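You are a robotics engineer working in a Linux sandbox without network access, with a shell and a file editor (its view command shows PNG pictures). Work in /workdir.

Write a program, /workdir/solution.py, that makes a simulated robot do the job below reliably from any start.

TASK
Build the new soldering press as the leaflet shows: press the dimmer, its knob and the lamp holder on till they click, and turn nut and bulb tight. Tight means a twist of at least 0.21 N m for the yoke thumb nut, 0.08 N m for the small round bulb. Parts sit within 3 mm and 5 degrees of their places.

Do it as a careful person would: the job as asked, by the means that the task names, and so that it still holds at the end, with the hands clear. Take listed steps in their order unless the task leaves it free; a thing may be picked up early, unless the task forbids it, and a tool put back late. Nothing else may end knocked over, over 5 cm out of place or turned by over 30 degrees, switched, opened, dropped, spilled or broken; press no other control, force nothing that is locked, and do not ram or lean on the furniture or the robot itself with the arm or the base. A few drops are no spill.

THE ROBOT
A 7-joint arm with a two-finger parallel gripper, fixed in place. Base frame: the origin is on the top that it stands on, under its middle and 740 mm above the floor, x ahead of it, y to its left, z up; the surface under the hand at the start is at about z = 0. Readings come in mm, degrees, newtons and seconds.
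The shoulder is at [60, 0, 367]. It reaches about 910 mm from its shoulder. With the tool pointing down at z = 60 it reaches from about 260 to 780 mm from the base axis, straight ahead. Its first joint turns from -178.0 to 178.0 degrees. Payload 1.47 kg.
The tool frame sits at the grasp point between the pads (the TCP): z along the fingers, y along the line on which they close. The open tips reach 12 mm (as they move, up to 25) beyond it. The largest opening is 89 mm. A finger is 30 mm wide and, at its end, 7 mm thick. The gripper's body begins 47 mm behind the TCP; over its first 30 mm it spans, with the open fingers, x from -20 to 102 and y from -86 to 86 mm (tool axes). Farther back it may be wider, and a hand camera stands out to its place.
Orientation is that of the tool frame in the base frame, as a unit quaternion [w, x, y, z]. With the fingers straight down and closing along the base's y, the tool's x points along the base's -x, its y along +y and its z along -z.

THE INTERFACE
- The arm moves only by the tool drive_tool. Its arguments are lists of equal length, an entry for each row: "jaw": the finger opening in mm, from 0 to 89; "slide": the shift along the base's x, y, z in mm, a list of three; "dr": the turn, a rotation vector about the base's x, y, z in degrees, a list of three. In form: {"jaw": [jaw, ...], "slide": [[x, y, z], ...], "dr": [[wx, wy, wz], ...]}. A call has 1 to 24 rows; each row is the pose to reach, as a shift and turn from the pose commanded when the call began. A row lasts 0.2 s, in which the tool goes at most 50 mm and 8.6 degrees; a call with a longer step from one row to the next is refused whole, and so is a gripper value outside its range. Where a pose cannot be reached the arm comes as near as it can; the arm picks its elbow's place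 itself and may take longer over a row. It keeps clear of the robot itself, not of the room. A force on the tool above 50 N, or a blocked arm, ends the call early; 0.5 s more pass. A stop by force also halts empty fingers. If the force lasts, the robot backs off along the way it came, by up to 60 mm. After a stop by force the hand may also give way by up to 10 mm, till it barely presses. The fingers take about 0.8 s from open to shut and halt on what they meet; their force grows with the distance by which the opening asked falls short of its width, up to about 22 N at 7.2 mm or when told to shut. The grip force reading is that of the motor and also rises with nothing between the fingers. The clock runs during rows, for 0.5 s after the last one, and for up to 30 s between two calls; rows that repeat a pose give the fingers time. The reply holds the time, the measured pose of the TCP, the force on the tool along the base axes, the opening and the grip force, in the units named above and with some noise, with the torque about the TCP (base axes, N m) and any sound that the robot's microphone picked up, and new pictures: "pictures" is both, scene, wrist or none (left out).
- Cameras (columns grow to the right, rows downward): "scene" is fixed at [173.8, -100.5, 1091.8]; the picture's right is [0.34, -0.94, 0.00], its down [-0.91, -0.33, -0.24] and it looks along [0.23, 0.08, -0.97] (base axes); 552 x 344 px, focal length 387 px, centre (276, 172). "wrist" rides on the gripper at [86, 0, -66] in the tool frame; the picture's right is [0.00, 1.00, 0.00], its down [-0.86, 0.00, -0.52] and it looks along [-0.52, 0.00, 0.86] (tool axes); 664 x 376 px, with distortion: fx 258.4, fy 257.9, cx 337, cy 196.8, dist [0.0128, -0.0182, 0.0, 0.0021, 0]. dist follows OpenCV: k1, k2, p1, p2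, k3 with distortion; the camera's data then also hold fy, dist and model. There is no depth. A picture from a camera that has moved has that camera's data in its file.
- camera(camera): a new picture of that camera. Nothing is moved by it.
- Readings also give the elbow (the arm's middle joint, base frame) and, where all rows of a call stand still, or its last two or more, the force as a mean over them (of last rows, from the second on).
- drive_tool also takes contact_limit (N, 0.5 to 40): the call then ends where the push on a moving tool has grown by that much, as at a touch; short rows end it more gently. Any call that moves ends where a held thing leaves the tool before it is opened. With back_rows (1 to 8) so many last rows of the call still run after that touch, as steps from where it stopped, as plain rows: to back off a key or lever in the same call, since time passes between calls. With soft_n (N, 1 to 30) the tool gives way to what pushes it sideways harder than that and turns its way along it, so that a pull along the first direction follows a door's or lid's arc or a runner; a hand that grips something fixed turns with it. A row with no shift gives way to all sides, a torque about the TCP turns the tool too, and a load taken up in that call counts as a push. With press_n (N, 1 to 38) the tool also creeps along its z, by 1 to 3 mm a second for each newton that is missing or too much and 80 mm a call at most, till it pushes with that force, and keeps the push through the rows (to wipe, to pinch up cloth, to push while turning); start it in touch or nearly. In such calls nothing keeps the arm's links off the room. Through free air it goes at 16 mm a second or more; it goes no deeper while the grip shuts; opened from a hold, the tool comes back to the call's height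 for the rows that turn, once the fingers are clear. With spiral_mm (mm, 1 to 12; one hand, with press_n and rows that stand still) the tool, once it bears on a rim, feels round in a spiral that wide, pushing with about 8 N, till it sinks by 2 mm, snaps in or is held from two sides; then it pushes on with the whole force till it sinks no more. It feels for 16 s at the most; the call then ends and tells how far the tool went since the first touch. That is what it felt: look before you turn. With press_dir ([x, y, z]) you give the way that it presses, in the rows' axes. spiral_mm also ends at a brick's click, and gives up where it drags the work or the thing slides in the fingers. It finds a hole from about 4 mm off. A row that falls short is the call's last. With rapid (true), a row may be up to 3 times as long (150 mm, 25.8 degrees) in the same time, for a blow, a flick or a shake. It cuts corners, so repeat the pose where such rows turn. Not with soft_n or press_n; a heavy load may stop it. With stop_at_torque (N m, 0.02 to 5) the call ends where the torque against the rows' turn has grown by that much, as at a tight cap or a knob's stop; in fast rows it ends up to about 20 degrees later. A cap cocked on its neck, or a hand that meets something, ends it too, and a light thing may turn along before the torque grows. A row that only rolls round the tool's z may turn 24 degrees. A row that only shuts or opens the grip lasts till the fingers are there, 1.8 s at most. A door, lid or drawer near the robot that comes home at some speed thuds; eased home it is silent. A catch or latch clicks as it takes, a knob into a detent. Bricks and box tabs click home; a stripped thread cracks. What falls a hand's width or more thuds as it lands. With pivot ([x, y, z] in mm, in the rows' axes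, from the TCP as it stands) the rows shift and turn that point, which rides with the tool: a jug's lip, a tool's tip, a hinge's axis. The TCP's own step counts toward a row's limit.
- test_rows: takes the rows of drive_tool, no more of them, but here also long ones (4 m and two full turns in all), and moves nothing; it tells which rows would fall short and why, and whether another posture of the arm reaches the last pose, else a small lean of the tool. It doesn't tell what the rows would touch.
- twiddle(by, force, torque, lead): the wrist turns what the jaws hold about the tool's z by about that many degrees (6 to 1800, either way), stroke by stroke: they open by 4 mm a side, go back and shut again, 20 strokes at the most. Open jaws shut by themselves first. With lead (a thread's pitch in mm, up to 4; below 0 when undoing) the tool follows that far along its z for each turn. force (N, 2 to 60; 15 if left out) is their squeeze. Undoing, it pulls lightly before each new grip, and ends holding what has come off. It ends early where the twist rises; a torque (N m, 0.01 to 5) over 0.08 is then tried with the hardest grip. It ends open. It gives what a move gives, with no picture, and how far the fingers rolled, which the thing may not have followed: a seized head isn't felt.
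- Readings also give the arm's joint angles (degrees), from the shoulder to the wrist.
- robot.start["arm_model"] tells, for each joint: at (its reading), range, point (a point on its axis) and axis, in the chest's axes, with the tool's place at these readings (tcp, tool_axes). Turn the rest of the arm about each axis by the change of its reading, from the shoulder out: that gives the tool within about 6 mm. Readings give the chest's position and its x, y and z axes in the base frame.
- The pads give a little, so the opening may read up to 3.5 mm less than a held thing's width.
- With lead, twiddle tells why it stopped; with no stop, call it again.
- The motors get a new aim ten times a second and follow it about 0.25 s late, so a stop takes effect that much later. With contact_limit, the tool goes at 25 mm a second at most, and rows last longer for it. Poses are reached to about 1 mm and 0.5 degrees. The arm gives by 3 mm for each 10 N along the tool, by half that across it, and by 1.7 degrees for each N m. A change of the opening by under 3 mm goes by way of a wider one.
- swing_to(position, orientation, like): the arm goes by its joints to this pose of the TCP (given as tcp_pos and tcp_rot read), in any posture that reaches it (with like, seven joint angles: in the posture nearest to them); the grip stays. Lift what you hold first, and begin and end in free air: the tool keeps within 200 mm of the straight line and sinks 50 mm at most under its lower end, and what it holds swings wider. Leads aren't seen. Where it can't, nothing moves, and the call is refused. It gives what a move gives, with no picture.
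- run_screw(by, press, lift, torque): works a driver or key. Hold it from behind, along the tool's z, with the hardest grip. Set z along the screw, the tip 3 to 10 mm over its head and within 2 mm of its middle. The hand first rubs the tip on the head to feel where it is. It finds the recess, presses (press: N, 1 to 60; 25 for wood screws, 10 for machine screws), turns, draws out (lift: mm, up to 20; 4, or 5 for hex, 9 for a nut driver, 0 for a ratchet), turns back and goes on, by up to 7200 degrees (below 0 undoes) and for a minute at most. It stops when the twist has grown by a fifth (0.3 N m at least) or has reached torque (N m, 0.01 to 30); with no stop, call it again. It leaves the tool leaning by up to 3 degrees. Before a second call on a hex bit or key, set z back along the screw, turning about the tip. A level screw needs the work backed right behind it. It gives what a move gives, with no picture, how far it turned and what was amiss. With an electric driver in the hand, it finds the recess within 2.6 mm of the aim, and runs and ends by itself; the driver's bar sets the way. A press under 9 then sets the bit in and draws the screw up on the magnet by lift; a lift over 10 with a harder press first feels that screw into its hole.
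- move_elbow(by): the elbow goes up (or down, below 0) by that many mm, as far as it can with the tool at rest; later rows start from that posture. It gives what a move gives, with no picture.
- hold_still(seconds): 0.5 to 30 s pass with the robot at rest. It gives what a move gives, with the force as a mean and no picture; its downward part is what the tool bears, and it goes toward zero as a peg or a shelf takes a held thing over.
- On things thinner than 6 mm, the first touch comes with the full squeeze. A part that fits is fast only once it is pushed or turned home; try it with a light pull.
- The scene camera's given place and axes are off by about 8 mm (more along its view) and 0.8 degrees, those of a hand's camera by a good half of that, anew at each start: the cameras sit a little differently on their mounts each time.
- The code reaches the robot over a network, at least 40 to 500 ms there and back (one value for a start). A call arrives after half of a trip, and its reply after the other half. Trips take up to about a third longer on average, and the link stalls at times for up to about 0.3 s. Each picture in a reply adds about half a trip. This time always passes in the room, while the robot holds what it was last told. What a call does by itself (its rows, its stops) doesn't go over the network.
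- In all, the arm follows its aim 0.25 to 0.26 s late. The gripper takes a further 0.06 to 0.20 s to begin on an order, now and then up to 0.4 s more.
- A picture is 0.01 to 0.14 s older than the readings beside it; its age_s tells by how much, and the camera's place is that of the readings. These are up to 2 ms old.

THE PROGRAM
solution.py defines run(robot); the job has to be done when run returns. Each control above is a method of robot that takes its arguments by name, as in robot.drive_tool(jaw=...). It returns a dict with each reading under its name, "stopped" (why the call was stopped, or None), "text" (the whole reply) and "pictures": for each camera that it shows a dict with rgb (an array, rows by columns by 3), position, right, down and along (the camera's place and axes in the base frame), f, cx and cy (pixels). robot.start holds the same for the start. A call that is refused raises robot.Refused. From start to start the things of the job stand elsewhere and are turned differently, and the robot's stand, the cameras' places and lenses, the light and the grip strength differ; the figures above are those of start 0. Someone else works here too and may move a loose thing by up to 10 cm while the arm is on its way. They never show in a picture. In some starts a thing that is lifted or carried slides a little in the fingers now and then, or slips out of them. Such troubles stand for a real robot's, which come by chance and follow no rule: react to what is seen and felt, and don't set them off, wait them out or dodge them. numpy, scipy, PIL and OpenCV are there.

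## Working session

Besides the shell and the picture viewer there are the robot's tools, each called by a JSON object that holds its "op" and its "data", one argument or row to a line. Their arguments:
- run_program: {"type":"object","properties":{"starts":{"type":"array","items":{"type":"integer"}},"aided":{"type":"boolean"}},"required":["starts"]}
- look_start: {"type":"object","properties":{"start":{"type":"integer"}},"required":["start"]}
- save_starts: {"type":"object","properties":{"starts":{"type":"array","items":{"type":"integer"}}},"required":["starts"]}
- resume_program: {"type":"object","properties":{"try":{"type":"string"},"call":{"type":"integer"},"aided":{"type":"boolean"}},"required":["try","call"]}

Start 0 reads:
t: 0.0
tcp_pos: [429.7, -249.9, 350.8]
tcp_rot: [0.0, 0.0, 1.0, 0.0]
ft_force: [-0.7, -0.4, 0.3]
ft_torque: [-0.03, -0.01, -0.01]
opening: 88.9
grasp_force: 0.1
joint angles: [-21.9, -5.4, -11.8, 118.9, -1.2, 66.4, 146.9]
elbow: [78.4, -20.4, 665.2]
chest position: [0.0, 0.1, 367.1]
chest axes: [[1.0, 0.0, 0.0], [0.0, 1.0, 0.0], [0.0, 0.0, 1.0]]
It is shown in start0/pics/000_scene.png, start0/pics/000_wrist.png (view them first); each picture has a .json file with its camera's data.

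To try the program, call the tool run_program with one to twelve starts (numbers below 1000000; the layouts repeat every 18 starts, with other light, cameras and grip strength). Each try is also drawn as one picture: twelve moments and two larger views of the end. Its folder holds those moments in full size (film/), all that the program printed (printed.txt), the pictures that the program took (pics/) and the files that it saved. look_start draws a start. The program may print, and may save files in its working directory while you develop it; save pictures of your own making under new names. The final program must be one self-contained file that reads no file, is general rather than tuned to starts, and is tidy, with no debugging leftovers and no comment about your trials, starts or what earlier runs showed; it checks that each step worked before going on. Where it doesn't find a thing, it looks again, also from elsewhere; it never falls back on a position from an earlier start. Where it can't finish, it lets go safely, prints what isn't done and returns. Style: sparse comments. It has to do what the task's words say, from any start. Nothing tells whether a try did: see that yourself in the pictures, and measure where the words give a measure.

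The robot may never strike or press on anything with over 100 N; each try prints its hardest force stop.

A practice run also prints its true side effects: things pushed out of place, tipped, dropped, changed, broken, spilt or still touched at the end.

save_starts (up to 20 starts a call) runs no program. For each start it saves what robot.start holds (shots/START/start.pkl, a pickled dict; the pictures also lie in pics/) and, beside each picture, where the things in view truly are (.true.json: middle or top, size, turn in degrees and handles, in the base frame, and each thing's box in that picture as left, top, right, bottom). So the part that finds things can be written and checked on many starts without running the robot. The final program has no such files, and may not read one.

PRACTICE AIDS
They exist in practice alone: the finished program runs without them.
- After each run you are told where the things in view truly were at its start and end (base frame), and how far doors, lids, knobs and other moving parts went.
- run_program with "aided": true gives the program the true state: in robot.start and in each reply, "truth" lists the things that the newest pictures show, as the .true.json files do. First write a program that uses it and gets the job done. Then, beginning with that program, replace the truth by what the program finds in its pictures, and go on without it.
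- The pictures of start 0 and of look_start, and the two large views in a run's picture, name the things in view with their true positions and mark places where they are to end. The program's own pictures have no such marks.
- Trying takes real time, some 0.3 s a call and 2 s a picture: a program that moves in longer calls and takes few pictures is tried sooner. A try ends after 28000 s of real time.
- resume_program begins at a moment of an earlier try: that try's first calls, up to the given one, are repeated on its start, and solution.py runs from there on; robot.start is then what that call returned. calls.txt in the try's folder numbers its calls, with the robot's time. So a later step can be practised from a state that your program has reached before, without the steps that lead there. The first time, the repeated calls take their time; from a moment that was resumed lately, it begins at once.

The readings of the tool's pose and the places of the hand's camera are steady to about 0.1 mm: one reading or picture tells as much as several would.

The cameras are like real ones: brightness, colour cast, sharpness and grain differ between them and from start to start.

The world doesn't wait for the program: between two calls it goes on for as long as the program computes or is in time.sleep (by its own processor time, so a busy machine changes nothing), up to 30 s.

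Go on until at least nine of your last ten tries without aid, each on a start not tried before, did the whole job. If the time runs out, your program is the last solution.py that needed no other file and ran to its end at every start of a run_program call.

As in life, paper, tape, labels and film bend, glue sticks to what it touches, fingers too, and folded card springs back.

```bash
cd /workdir; ls -laR . | head -50; cat start0/pics/*.json; nproc; free -g; python3 -V
```

```text
.:
total 16
drwxr-xr-x  4 agent agent 4096 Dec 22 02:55 .
drwxr-xr-x 22 root  root  4096 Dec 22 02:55 ..
drwxr-xr-x  2 agent agent 4096 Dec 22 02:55 pics
drwxr-xr-x  3 agent agent 4096 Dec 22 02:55 start0

./pics:
total 8
drwxr-xr-x 2 agent agent 4096 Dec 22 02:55 .
drwxr-xr-x 4 agent agent 4096 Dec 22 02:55 ..

./start0:
total 12
drwxr-xr-x 3 agent agent 4096 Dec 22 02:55 .
drwxr-xr-x 4 agent agent 4096 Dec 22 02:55 ..
drwxr-xr-x 2 agent agent 4096 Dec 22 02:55 pics

./start0/pics:
total 696
drwxr-xr-x 2 agent agent   4096 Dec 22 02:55 .
drwxr-xr-x 3 agent agent   4096 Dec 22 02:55 ..
-rw-r--r-- 1 agent agent    197 Jan  1  1970 000_scene.json
-rw-r--r-- 1 agent agent 326849 Jan  1  1970 000_scene.png
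-rw-r--r-- 1 agent agent    267 Jan  1  1970 000_wrist.json
-rw-r--r-- 1 agent agent 366892 Jan  1  1970 000_wrist.png
{"position": [173.8, -100.5, 1091.8], "right": [0.3399, -0.9405, 0.0], "down": [-0.9123, -0.3297, -0.2429], "along": [0.2284, 0.0826, -0.9701], "f": 387.0, "cx": 276.0, "cy": 172.0, "age_s": 0.123}{"position": [342.8, -251.0, 417.2], "right": [0.0015, 1.0, -0.0006], "down": [0.856, -0.001, 0.5169], "along": [0.5169, -0.0013, -0.856], "f": 258.4, "cx": 337.0, "cy": 196.8, "fy": 257.9, "dist": [0.0128, -0.0182, 0.0, 0.0021, 0], "model": "radial", "age_s": 0.028}2
               total        used        free      shared  buff/cache   available
Mem:               3           0           3           0           0           3
Swap:              0           0           0
Python 3.13.15
```

View /workdir/start0/pics/000_scene.png

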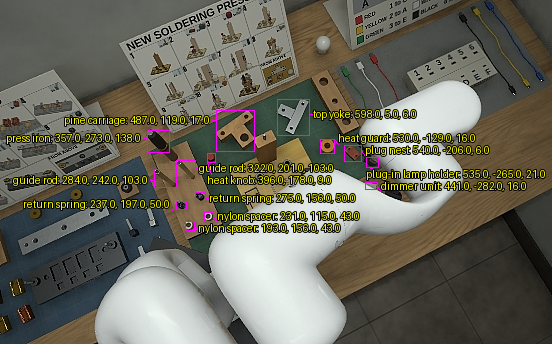

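View /workdir/start0/pics/000_wrist.png

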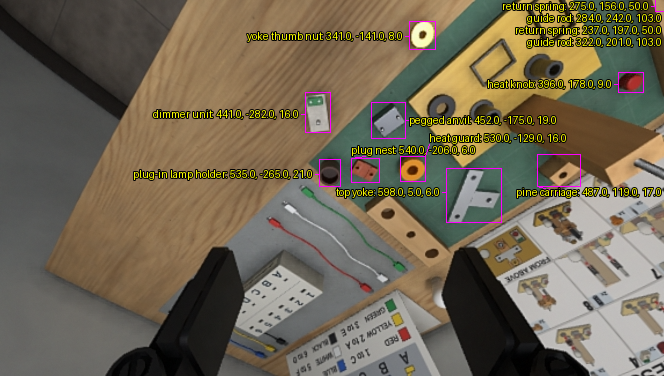

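{"op": "save_starts", "data": {
  "starts": [0,1,2,3,4,5,6,7,8,9,10,11,12,13,14,15,16,17]
}}

```text
shots/0: start.pkl, pics/000_scene.true.json, pics/000_wrist.true.json
shots/1: start.pkl, pics/000_scene.true.json, pics/000_wrist.true.json
shots/2: start.pkl, pics/000_scene.true.json, pics/000_wrist.true.json
shots/3: start.pkl, pics/000_scene.true.json, pics/000_wrist.true.json
shots/4: start.pkl, pics/000_scene.true.json, pics/000_wrist.true.json
shots/5: start.pkl, pics/000_scene.true.json, pics/000_wrist.true.json
shots/6: start.pkl, pics/000_scene.true.json, pics/000_wrist.true.json
shots/7: start.pkl, pics/000_scene.true.json, pics/000_wrist.true.json
shots/8: start.pkl, pics/000_scene.true.json, pics/000_wrist.true.json
shots/9: start.pkl, pics/000_scene.true.json, pics/000_wrist.true.json
shots/10: start.pkl, pics/000_scene.true.json, pics/000_wrist.true.json
shots/11: start.pkl, pics/000_scene.true.json, pics/000_wrist.true.json
shots/12: start.pkl, pics/000_scene.true.json, pics/000_wrist.true.json
shots/13: start.pkl, pics/000_scene.true.json, pics/000_wrist.true.json
shots/14: start.pkl, pics/000_scene.true.json, pics/000_wrist.true.json
shots/15: start.pkl, pics/000_scene.true.json, pics/000_wrist.true.json
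shots/16: start.pkl, pics/000_scene.true.json, pics/000_wrist.true.json
shots/17: start.pkl, pics/000_scene.true.json, pics/000_wrist.true.json
```

```bash
cd /workdir; ls -R shots | head -30; cat shots/0/pics/*scene*.true.json; pip list 2>/dev/null
```

```text
shots:
0
1
10
11
12
13
14
15
16
17
2
3
4
5
6
7
8
9

shots/0:
pics
start.pkl

shots/0/pics:
000_scene.json
000_scene.png
000_scene.true.json
000_wrist.json
000_wrist.png
{"time_s": 0.0, "things": [{"name": "pegged anvil", "centre": [452.0, -175.0, 19.0], "size": [40.0, 30.0, 38.0], "yaw": -51.0, "tilt": 0, "foot_top_z": [0.0, 38.0]}, {"name": "plug nest", "centre": [540.0, -206.0, 6.0], "size": [40.0, 26.0, 12.0], "yaw": 63.0, "tilt": 0, "foot_top_z": [0.0, 12.0], "box": [344, 145, 361, 161]}, {"name": "guide rod", "centre": [284.0, 242.0, 103.0], "size": [12.0, 12.0, 197.0], "yaw": -47.0, "tilt": 0, "foot_top_z": [4.0, 201.0], "box": [154, 169, 176, 187]}, {"name": "nylon spacer", "centre": [193.0, 156.0, 43.0], "size": [21.0, 21.0, 26.0], "yaw": -47.0, "tilt": 0, "foot_top_z": [30.0, 56.0], "box": [185, 221, 194, 230]}, {"name": "return spring", "centre": [237.0, 197.0, 50.0], "size": [19.0, 19.0, 40.0], "yaw": -47.0, "tilt": 0, "foot_top_z": [30.0, 70.0], "box": [176, 201, 186, 209]}, {"name": "guide rod", "centre": [322.0, 201.0, 103.0], "size": [12.0, 12.0, 197.0], "yaw": -47.0, "tilt": 0, "foot_top_z": [4.0, 201.0], "box": [176, 160, 195, 179]}, {"name": "nylon spacer", "centre": [231.0, 115.0, 43.0], "size": [21.0, 21.0, 26.0], "yaw": -47.0, "tilt": 0, "foot_top_z": [30.0, 56.0], "box": [204, 212, 213, 221]}, {"name": "return spring", "centre": [275.0, 156.0, 50.0], "size": [19.0, 19.0, 40.0], "yaw": -47.0, "tilt": 0, "foot_top_z": [30.0, 70.0], "box": [195, 192, 205, 201]}, {"name": "pine carriage", "centre":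 [487.0, 119.0, 17.0], "size": [116.0, 84.0, 34.0], "yaw": -34.0, "tilt": 0, "foot_top_z": [0.0, 34.0], "box": [216, 110, 254, 151]}, {"name": "top yoke", "centre": [598.0, 5.0, 6.0], "size": [112.0, 73.0, 12.0], "yaw": -6.0, "tilt": 0, "foot_top_z": [0.0, 12.0], "box": [277, 99, 309, 135]}, {"name": "heat guard", "centre": [530.0, -129.0, 16.0], "size": [40.0, 40.0, 32.0], "yaw": -160.0, "tilt": 0, "foot_top_z": [0.0, 32.0], "box": [320, 139, 334, 153]}, {"name": "press iron", "centre": [357.0, 273.0, 138.0], "size": [27.0, 27.0, 204.0], "yaw": -47.0, "tilt": 0, "foot_top_z": [36.0, 240.0], "box": [147, 130, 169, 152]}, {"name": "yoke thumb nut", "centre": [341.0, -141.0, 8.0], "size": [30.0, 30.0, 16.0], "yaw": -97.0, "tilt": 0, "foot_top_z": [0.0, 16.0]}, {"name": "dimmer unit", "centre": [441.0, -282.0, 16.0], "size": [30.0, 54.0, 32.0], "yaw": 96.0, "tilt": 0, "foot_top_z": [0.0, 32.0], "box": [365, 182, 377, 189]}, {"name": "heat knob", "centre": [396.0, 178.0, 9.0], "size": [22.0, 22.0, 18.0], "yaw": -141.0, "tilt": 0, "foot_top_z": [0.0, 18.0], "box": [207, 153, 215, 162]}, {"name": "plug-in lamp holder", "centre": [535.0, -265.0, 21.0], "size": [36.0, 36.0, 42.0], "yaw": -106.0, "tilt": 0, "foot_top_z": [0.0, 42.0], "box": [366, 157, 378, 167]}]}
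```

```bash
cd /workdir; python3 -c "
import pickle,json,numpy as np
d=pickle.load(open('shots/0/start.pkl','rb'))
for k,v in d.items():
    if k=='pictures':
        for c,p in v.items(): print(c,{a:(b if a!='rgb' else b.shape) for a,b in p.items()})
    else: print(k,v)
for s in range(18):
    print('--',s)
    d=pickle.load(open(f'shots/{s}/start.pkl','rb'))
    print(d['tcp_pos'],d['tcp_rot'],{c:(p['position'],p['along'],p['f'],p['rgb'].shape) for c,p in d['pictures'].items()})
    if s<3:
      T={}
      for c in ('scene','wrist'):
        for t in json.load(open(f'shots/{s}/pics/000_{c}.true.json'))['things']:
            T[(t['name'],tuple(t['centre']))]=t
      for t in T.values(): print({k:v for k,v in t.items() if k!='box'})
"; python3 -c "
import cv2,scipy,PIL,numpy;print(cv2.__version__,scipy.__version__,PIL.__version__,numpy.__version__)"; python3 -c "import matplotlib" ; python3 -c "import torch"; python3 -c "import sklearn"; which gcc g++ cc
```

```text
stopped None
text t: 0.0
tcp_pos: [429.7, -249.9, 350.8]
tcp_rot: [0.0, 0.0, 1.0, 0.0]
ft_force: [-0.7, -0.4, 0.3]
ft_torque: [-0.03, -0.01, -0.01]
opening: 88.9
grasp_force: 0.1
joint angles: [-21.9, -5.4, -11.8, 118.9, -1.2, 66.4, 146.9]
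elbow: [78.4, -20.4, 665.2]
chest position: [0.0, 0.1, 367.1]
chest axes: [[1.0, 0.0, 0.0], [0.0, 1.0, 0.0], [0.0, 0.0, 1.0]]
t 0.0
tcp_pos [429.7, -249.9, 350.8]
tcp_rot [0.0, 0.0, 1.0, 0.0]
ft_force [-0.7, -0.4, 0.3]
ft_torque [-0.03, -0.01, -0.01]
opening 88.9
grasp_force 0.1
joint angles [-21.9, -5.4, -11.8, 118.9, -1.2, 66.4, 146.9]
elbow [78.4, -20.4, 665.2]
chest position [0.0, 0.1, 367.1]
chest axes [[1.0, 0.0, 0.0], [0.0, 1.0, 0.0], [0.0, 0.0, 1.0]]
scene {'position': array([ 173.8, -100.5, 1091.8]), 'right': array([ 0.3399, -0.9405,  0.    ]), 'down': array([-0.9123, -0.3297, -0.2429]), 'along': array([ 0.2284,  0.0826, -0.9701]), 'f': 387.0, 'cx': 276.0, 'cy': 172.0, 'age_s': 0.123, 'rgb': (344, 552, 3)}
wrist {'position': array([ 342.8, -251. ,  417.2]), 'right': array([ 1.5e-03,  1.0e+00, -6.0e-04]), 'down': array([ 0.856 , -0.001 ,  0.5169]), 'along': array([ 0.5169, -0.0013, -0.856 ]), 'f': 258.4, 'cx': 337.0, 'cy': 196.8, 'fy': 257.9, 'dist': array([ 0.0128, -0.0182,  0.    ,  0.0021,  0.    ]), 'model': 'radial', 'age_s': 0.028, 'rgb': (376, 664, 3)}
arm_model {'at': [-21.88, -5.38, -11.78, 118.86, -1.16, 66.39, 146.85], 'range': [[-175.0, 175.0], [-116.0, 118.0], [-175.0, 175.0], [-3.0, 181.0], [-175.0, 175.0], [-95.0, 178.0], [-175.0, 175.0]], 'point': [[60.0, 0.0, 0.0], [60.0, 0.0, 0.0], [34.5, 10.2, 291.7], [78.0, -18.8, 296.6], [365.9, -208.6, 230.5], [365.9, -208.6, 230.5], [429.6, -250.2, 133.5]], 'axis': [[0.0, 0.0, 1.0], [0.3727, 0.928, 0.0], [-0.087, 0.0349, 0.9956], [0.5534, 0.8327, 0.0191], [0.7674, -0.5009, -0.4002], [0.5468, 0.8373, 0.0006], [0.0005, 0.0003, -1.0]], 'slides': [False, False, False, False, False, False, False], 'tcp': [429.7, -250.1, -16.3], 'tool_axes': [[-1.0, 0.0, -0.0005], [0.0, 1.0, 0.0003], [0.0005, 0.0003, -1.0]]}
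-- 0
[429.7, -249.9, 350.8] [0.0, 0.0, 1.0, 0.0] {'scene': (array([ 173.8, -100.5, 1091.8]), array([ 0.2284,  0.0826, -0.9701]), 387.0, (344, 552, 3)), 'wrist': (array([ 342.8, -251. ,  417.2]), array([ 0.5169, -0.0013, -0.856 ]), 258.4, (376, 664, 3))}
{'name': 'pegged anvil', 'centre': [452.0, -175.0, 19.0], 'size': [40.0, 30.0, 38.0], 'yaw': -51.0, 'tilt': 0, 'foot_top_z': [0.0, 38.0]}
{'name': 'plug nest', 'centre': [540.0, -206.0, 6.0], 'size': [40.0, 26.0, 12.0], 'yaw': 63.0, 'tilt': 0, 'foot_top_z': [0.0, 12.0]}
{'name': 'guide rod', 'centre': [284.0, 242.0, 103.0], 'size': [12.0, 12.0, 197.0], 'yaw': -47.0, 'tilt': 0, 'foot_top_z': [4.0, 201.0]}
{'name': 'nylon spacer', 'centre': [193.0, 156.0, 43.0], 'size': [21.0, 21.0, 26.0], 'yaw': -47.0, 'tilt': 0, 'foot_top_z': [30.0, 56.0]}
{'name': 'return spring', 'centre': [237.0, 197.0, 50.0], 'size': [19.0, 19.0, 40.0], 'yaw': -47.0, 'tilt': 0, 'foot_top_z': [30.0, 70.0]}
{'name': 'guide rod', 'centre': [322.0, 201.0, 103.0], 'size': [12.0, 12.0, 197.0], 'yaw': -47.0, 'tilt': 0, 'foot_top_z': [4.0, 201.0]}
{'name': 'nylon spacer', 'centre': [231.0, 115.0, 43.0], 'size': [21.0, 21.0, 26.0], 'yaw': -47.0, 'tilt': 0, 'foot_top_z': [30.0, 56.0]}
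{'name': 'return spring', 'centre': [275.0, 156.0, 50.0], 'size': [19.0, 19.0, 40.0], 'yaw': -47.0, 'tilt': 0, 'foot_top_z': [30.0, 70.0]}
{'name': 'pine carriage', 'centre': [487.0, 119.0, 17.0], 'size': [116.0, 84.0, 34.0], 'yaw': -34.0, 'tilt': 0, 'foot_top_z': [0.0, 34.0]}
{'name': 'top yoke', 'centre': [598.0, 5.0, 6.0], 'size': [112.0, 73.0, 12.0], 'yaw': -6.0, 'tilt': 0, 'foot_top_z': [0.0, 12.0]}
{'name': 'heat guard', 'centre': [530.0, -129.0, 16.0], 'size': [40.0, 40.0, 32.0], 'yaw': -160.0, 'tilt': 0, 'foot_top_z': [0.0, 32.0]}
{'name': 'press iron', 'centre': [357.0, 273.0, 138.0], 'size': [27.0, 27.0, 204.0], 'yaw': -47.0, 'tilt': 0, 'foot_top_z': [36.0, 240.0]}
{'name': 'yoke thumb nut', 'centre': [341.0, -141.0, 8.0], 'size': [30.0, 30.0, 16.0], 'yaw': -97.0, 'tilt': 0, 'foot_top_z': [0.0, 16.0]}
{'name': 'dimmer unit', 'centre': [441.0, -282.0, 16.0], 'size': [30.0, 54.0, 32.0], 'yaw': 96.0, 'tilt': 0, 'foot_top_z': [0.0, 32.0]}
{'name': 'heat knob', 'centre': [396.0, 178.0, 9.0], 'size': [22.0, 22.0, 18.0], 'yaw': -141.0, 'tilt': 0, 'foot_top_z': [0.0, 18.0]}
{'name': 'plug-in lamp holder', 'centre': [535.0, -265.0, 21.0], 'size': [36.0, 36.0, 42.0], 'yaw': -106.0, 'tilt': 0, 'foot_top_z': [0.0, 42.0]}
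-- 1
[383.0, 81.6, 365.6] [0.0, 0.0, 1.0, 0.0] {'scene': (array([666.7, 851.9, 621.6]), array([-0.2498, -0.7949, -0.5529]), 472.6, (344, 552, 3)), 'wrist': (array([296.9,  82.6, 432. ]), array([ 0.5179, -0.0009, -0.8554]), 258.4, (376, 664, 3))}
{'name': 'pegged anvil', 'centre': [423.0, 245.0, 19.0], 'size': [40.0, 30.0, 38.0], 'yaw': -123.0, 'tilt': 0, 'foot_top_z': [0.0, 38.0]}
{'name': 'plug nest', 'centre': [221.0, 64.0, 6.0], 'size': [40.0, 26.0, 12.0], 'yaw': -156.0, 'tilt': 0, 'foot_top_z': [0.0, 12.0]}
{'name': 'guide rod', 'centre': [748.0, 254.0, 103.0], 'size': [12.0, 12.0, 197.0], 'yaw': -131.0, 'tilt': 0, 'foot_top_z': [4.0, 201.0]}
{'name': 'nylon spacer', 'centre': [653.0, 336.0, 43.0], 'size': [21.0, 21.0, 26.0], 'yaw': -131.0, 'tilt': 0, 'foot_top_z': [30.0, 56.0]}
{'name': 'return spring', 'centre': [699.0, 297.0, 50.0], 'size': [19.0, 19.0, 40.0], 'yaw': -131.0, 'tilt': 0, 'foot_top_z': [30.0, 70.0]}
{'name': 'guide rod', 'centre': [712.0, 212.0, 103.0], 'size': [12.0, 12.0, 197.0], 'yaw': -131.0, 'tilt': 0, 'foot_top_z': [4.0, 201.0]}
{'name': 'nylon spacer', 'centre': [617.0, 293.0, 43.0], 'size': [21.0, 21.0, 26.0], 'yaw': -131.0, 'tilt': 0, 'foot_top_z': [30.0, 56.0]}
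{'name': 'return spring', 'centre': [662.0, 254.0, 50.0], 'size': [19.0, 19.0, 40.0], 'yaw': -131.0, 'tilt': 0, 'foot_top_z': [30.0, 70.0]}
{'name': 'pine carriage', 'centre': [681.0, 67.0, 17.0], 'size': [116.0, 84.0, 34.0], 'yaw': -134.0, 'tilt': 0, 'foot_top_z': [0.0, 34.0]}
{'name': 'top yoke', 'centre': [584.0, -34.0, 6.0], 'size': [112.0, 73.0, 12.0], 'yaw': -131.0, 'tilt': 0, 'foot_top_z': [0.0, 12.0]}
{'name': 'heat guard', 'centre': [243.0, -37.0, 16.0], 'size': [40.0, 40.0, 32.0], 'yaw': -137.0, 'tilt': 0, 'foot_top_z': [0.0, 32.0]}
{'name': 'press iron', 'centre': [787.0, 184.0, 138.0], 'size': [27.0, 27.0, 204.0], 'yaw': -131.0, 'tilt': 0, 'foot_top_z': [36.0, 240.0]}
{'name': 'yoke thumb nut', 'centre': [368.0, 196.0, 8.0], 'size': [30.0, 30.0, 16.0], 'yaw': -32.0, 'tilt': 0, 'foot_top_z': [0.0, 16.0]}
{'name': 'dimmer unit', 'centre': [315.0, 156.0, 16.0], 'size': [30.0, 54.0, 32.0], 'yaw': 24.0, 'tilt': 0, 'foot_top_z': [0.0, 32.0]}
{'name': 'heat knob', 'centre': [471.0, -59.0, 9.0], 'size': [22.0, 22.0, 18.0], 'yaw': -144.0, 'tilt': 0, 'foot_top_z': [0.0, 18.0]}
{'name': 'plug-in lamp holder', 'centre': [562.0, -114.0, 21.0], 'size': [36.0, 36.0, 42.0], 'yaw': 159.0, 'tilt': 0, 'foot_top_z': [0.0, 42.0]}
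-- 2
[272.4, -296.7, 357.9] [0.0, 0.0, 1.0, 0.0] {'scene': (array([ 599.5, -814.3,  848.9]), array([-0.1648,  0.7117, -0.6829]), 472.6, (344, 552, 3)), 'wrist': (array([ 186.2, -297.5,  424.4]), array([ 5.172e-01,  2.000e-04, -8.559e-01]), 258.4, (376, 664, 3))}
{'name': 'pegged anvil', 'centre': [397.0, -322.0, 19.0], 'size': [40.0, 30.0, 38.0], 'yaw': -158.0, 'tilt': 0, 'foot_top_z': [0.0, 38.0]}
{'name': 'plug nest', 'centre': [612.0, -61.0, 6.0], 'size': [40.0, 26.0, 12.0], 'yaw': -101.0, 'tilt': 0, 'foot_top_z': [0.0, 12.0]}
{'name': 'guide rod', 'centre': [313.0, 201.0, 103.0], 'size': [12.0, 12.0, 197.0], 'yaw': -54.0, 'tilt': 0, 'foot_top_z': [4.0, 201.0]}
{'name': 'nylon spacer', 'centre': [211.0, 128.0, 43.0], 'size': [21.0, 21.0, 26.0], 'yaw': -54.0, 'tilt': 0, 'foot_top_z': [30.0, 56.0]}
{'name': 'return spring', 'centre': [260.0, 163.0, 50.0], 'size': [19.0, 19.0, 40.0], 'yaw': -54.0, 'tilt': 0, 'foot_top_z': [30.0, 70.0]}
{'name': 'guide rod', 'centre': [346.0, 156.0, 103.0], 'size': [12.0, 12.0, 197.0], 'yaw': -54.0, 'tilt': 0, 'foot_top_z': [4.0, 201.0]}
{'name': 'nylon spacer', 'centre': [244.0, 83.0, 43.0], 'size': [21.0, 21.0, 26.0], 'yaw': -54.0, 'tilt': 0, 'foot_top_z': [30.0, 56.0]}
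{'name': 'return spring', 'centre': [293.0, 118.0, 50.0], 'size': [19.0, 19.0, 40.0], 'yaw': -54.0, 'tilt': 0, 'foot_top_z': [30.0, 70.0]}
{'name': 'pine carriage', 'centre': [492.0, 127.0, 17.0], 'size': [116.0, 84.0, 34.0], 'yaw': -154.0, 'tilt': 0, 'foot_top_z': [0.0, 34.0]}
{'name': 'top yoke', 'centre': [276.0, -161.0, 6.0], 'size': [112.0, 73.0, 12.0], 'yaw': 137.0, 'tilt': 0, 'foot_top_z': [0.0, 12.0]}
{'name': 'heat guard', 'centre': [619.0, -145.0, 16.0], 'size': [40.0, 40.0, 32.0], 'yaw': 142.0, 'tilt': 0, 'foot_top_z': [0.0, 32.0]}
{'name': 'press iron', 'centre': [390.0, 222.0, 138.0], 'size': [27.0, 27.0, 204.0], 'yaw': -54.0, 'tilt': 0, 'foot_top_z': [36.0, 240.0]}
{'name': 'yoke thumb nut', 'centre': [613.0, -269.0, 8.0], 'size': [30.0, 30.0, 16.0], 'yaw': -81.0, 'tilt': 0, 'foot_top_z': [0.0, 16.0]}
{'name': 'dimmer unit', 'centre': [638.0, 22.0, 16.0], 'size': [30.0, 54.0, 32.0], 'yaw': 120.0, 'tilt': 0, 'foot_top_z': [0.0, 32.0]}
{'name': 'heat knob', 'centre': [827.0, -36.0, 9.0], 'size': [22.0, 22.0, 18.0], 'yaw': -44.0, 'tilt': 0, 'foot_top_z': [0.0, 18.0]}
{'name': 'plug-in lamp holder', 'centre': [855.0, -90.0, 18.0], 'size': [36.0, 36.0, 42.0], 'yaw': -153.0, 'tilt': 91, 'foot_top_z': [-8.0, 44.0]}
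-- 3
[216.0, -298.1, 337.7] [0.0, 0.0, 1.0, 0.0] {'scene': (array([ 590.3, -744.1,  824.9]), array([-0.1068,  0.6384, -0.7623]), 423.5, (344, 552, 3)), 'wrist': (array([ 128.8, -297.4,  404.2]), array([ 5.169e-01, -2.000e-04, -8.560e-01]), 258.4, (376, 664, 3))}
-- 4
[1.3, -450.1, 283.5] [0.0, -0.001, 1.0, 0.0] {'scene': (array([  -79.6, -1129.5,   727.8]), array([ 0.259 ,  0.7402, -0.6205]), 447.8, (344, 552, 3)), 'wrist': (array([ -83.9, -450.7,  350. ]), array([ 5.161e-01, -4.000e-04, -8.565e-01]), 258.4, (376, 664, 3))}
-- 5
[401.8, -271.7, 312.5] [0.0, 0.0, 1.0, 0.0] {'scene': (array([ 761.8, -887.2,  696.8]), array([-0.3039,  0.7268, -0.616 ]), 457.9, (344, 552, 3)), 'wrist': (array([ 315.5, -272.6,  378.8]), array([ 5.176e-01, -1.000e-04, -8.556e-01]), 258.4, (376, 664, 3))}
-- 6
[-10.3, -443.6, 369.2] [0.0, 0.0, 1.0, 0.0] {'scene': (array([ -12.3, -896.3,  955.1]), array([ 0.1884,  0.5358, -0.823 ]), 406.4, (344, 552, 3)), 'wrist': (array([ -96.7, -442.7,  435.8]), array([ 5.173e-01, -6.000e-04, -8.558e-01]), 258.4, (376, 664, 3))}
-- 7
[432.5, 313.2, 329.3] [0.0, 0.0, 1.0, 0.0] {'scene': (array([ 491.4, 1145. , 1113.6]), array([-0.0217, -0.6714, -0.7408]), 472.6, (344, 552, 3)), 'wrist': (array([346.6, 312.2, 395.7]), array([ 5.171e-01,  2.000e-04, -8.559e-01]), 258.4, (376, 664, 3))}
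-- 8
[361.2, 105.8, 273.6] [0.0, 0.0, 1.0, 0.0] {'scene': (array([-91.3, 855.3, 940. ]), array([ 0.2769, -0.5135, -0.8122]), 454.4, (344, 552, 3)), 'wrist': (array([275.6, 106.5, 340.1]), array([ 5.159e-01,  2.000e-04, -8.566e-01]), 258.4, (376, 664, 3))}
-- 9
[489.7, 94.8, 310.7] [0.0, 0.0, 1.0, 0.0] {'scene': (array([ 751.2, -734.5,  728.1]), array([-0.2807,  0.6579, -0.6989]), 377.3, (344, 552, 3)), 'wrist': (array([404.2,  94.2, 377.3]), array([ 5.169e-01,  1.000e-04, -8.560e-01]), 258.4, (376, 664, 3))}
-- 10
[272.7, -250.2, 326.5] [0.0, 0.0, 1.0, 0.0] {'scene': (array([1185.4, -112.7,  656.6]), array([-0.7946, -0.1522, -0.5877]), 462.4, (344, 552, 3)), 'wrist': (array([ 186.5, -251.2,  393. ]), array([ 0.5167,  0.0011, -0.8562]), 258.4, (376, 664, 3))}
-- 11
[462.0, -15.4, 272.7] [0.0, 0.0, 1.0, 0.0] {'scene': (array([897.7, 864.2, 716. ]), array([-0.4479, -0.6315, -0.6329]), 472.6, (344, 552, 3)), 'wrist': (array([376.6, -14.1, 339.1]), array([ 0.5157,  0.0014, -0.8568]), 258.4, (376, 664, 3))}
-- 12
[359.8, -222.9, 320.2] [0.0, 0.0, 1.0, 0.0] {'scene': (array([ 806.1, -753.6,  648.9]), array([-0.4409,  0.6793, -0.5867]), 445.7, (344, 552, 3)), 'wrist': (array([ 274. , -222.2,  386.5]), array([ 5.165e-01,  4.000e-04, -8.563e-01]), 258.4, (376, 664, 3))}
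-- 13
[491.1, -22.9, 312.6] [0.0, 0.001, 1.0, 0.0] {'scene': (array([ 766.1,  915.3, 1196.4]), array([-0.2213, -0.5521, -0.8039]), 472.6, (344, 552, 3)), 'wrist': (array([405.6, -22.1, 379. ]), array([ 0.5171, -0.0014, -0.8559]), 258.4, (376, 664, 3))}
-- 14
[301.2, -286.2, 340.8] [0.0, 0.0, 1.0, 0.0] {'scene': (array([ 777.2, -820.6,  716.4]), array([-0.3935,  0.6278, -0.6716]), 364.1, (344, 552, 3)), 'wrist': (array([ 213.7, -287. ,  407.3]), array([ 5.163e-01, -4.000e-04, -8.564e-01]), 258.4, (376, 664, 3))}
-- 15
[461.8, 26.1, 295.9] [0.0, 0.0, 1.0, 0.0] {'scene': (array([1151.2,  309.1, 1121.2]), array([-0.5498, -0.3767, -0.7456]), 472.6, (344, 552, 3)), 'wrist': (array([374.9,  25.1, 362.3]), array([ 5.174e-01, -1.000e-04, -8.557e-01]), 258.4, (376, 664, 3))}
-- 16
[420.2, 8.1, 358.1] [0.001, 0.0, 1.0, -0.001] {'scene': (array([1267.5,  340.6, 1050.2]), array([-0.6212, -0.3864, -0.6818]), 472.6, (344, 552, 3)), 'wrist': (array([335.1,   7.8, 424.5]), array([ 0.5193, -0.0016, -0.8546]), 258.4, (376, 664, 3))}
-- 17
[365.4, -259.8, 298.9] [0.0, 0.0, 1.0, 0.0] {'scene': (array([ 898.5, -811.1,  647.6]), array([-0.4384,  0.7003, -0.5634]), 446.8, (344, 552, 3)), 'wrist': (array([ 278.5, -261.2,  365.4]), array([ 5.167e-01, -2.000e-04, -8.561e-01]), 258.4, (376, 664, 3))}
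4.12.0 1.16.1 12.3.0 2.3.5Traceback (most recent call last):
  File "<string>", line 1, in <module>
    import matplotlib
ModuleNotFoundError: No module named 'matplotlib'
Traceback (most recent call last):
  File "<string>", line 1, in <module>
    import torch
ModuleNotFoundError: No module named 'torch'
Traceback (most recent call last):
  File "<string>", line 1, in <module>
    import sklearn
ModuleNotFoundError: No module named 'sklearn'
which: no gcc in (/usr/local/sbin:/usr/local/bin:/usr/sbin:/usr/bin:/sbin:/bin)
which: no g++ in (/usr/local/sbin:/usr/local/bin:/usr/sbin:/usr/bin:/sbin:/bin)
which: no cc in (/usr/local/sbin:/usr/local/bin:/usr/sbin:/usr/bin:/sbin:/bin)
```

```bash
cd /workdir; mkdir -p v; python3 -c "
from PIL import Image
for k in range(3):
    W=Image.new('RGB',(552*3,344*2))
    for i in range(6):
        W.paste(Image.open(f'shots/{k*6+i}/pics/000_scene.png'),((i%3)*552,(i//3)*344))
    W.save(f'v/sc{k}.png')
"
```

```text
(no output)
```

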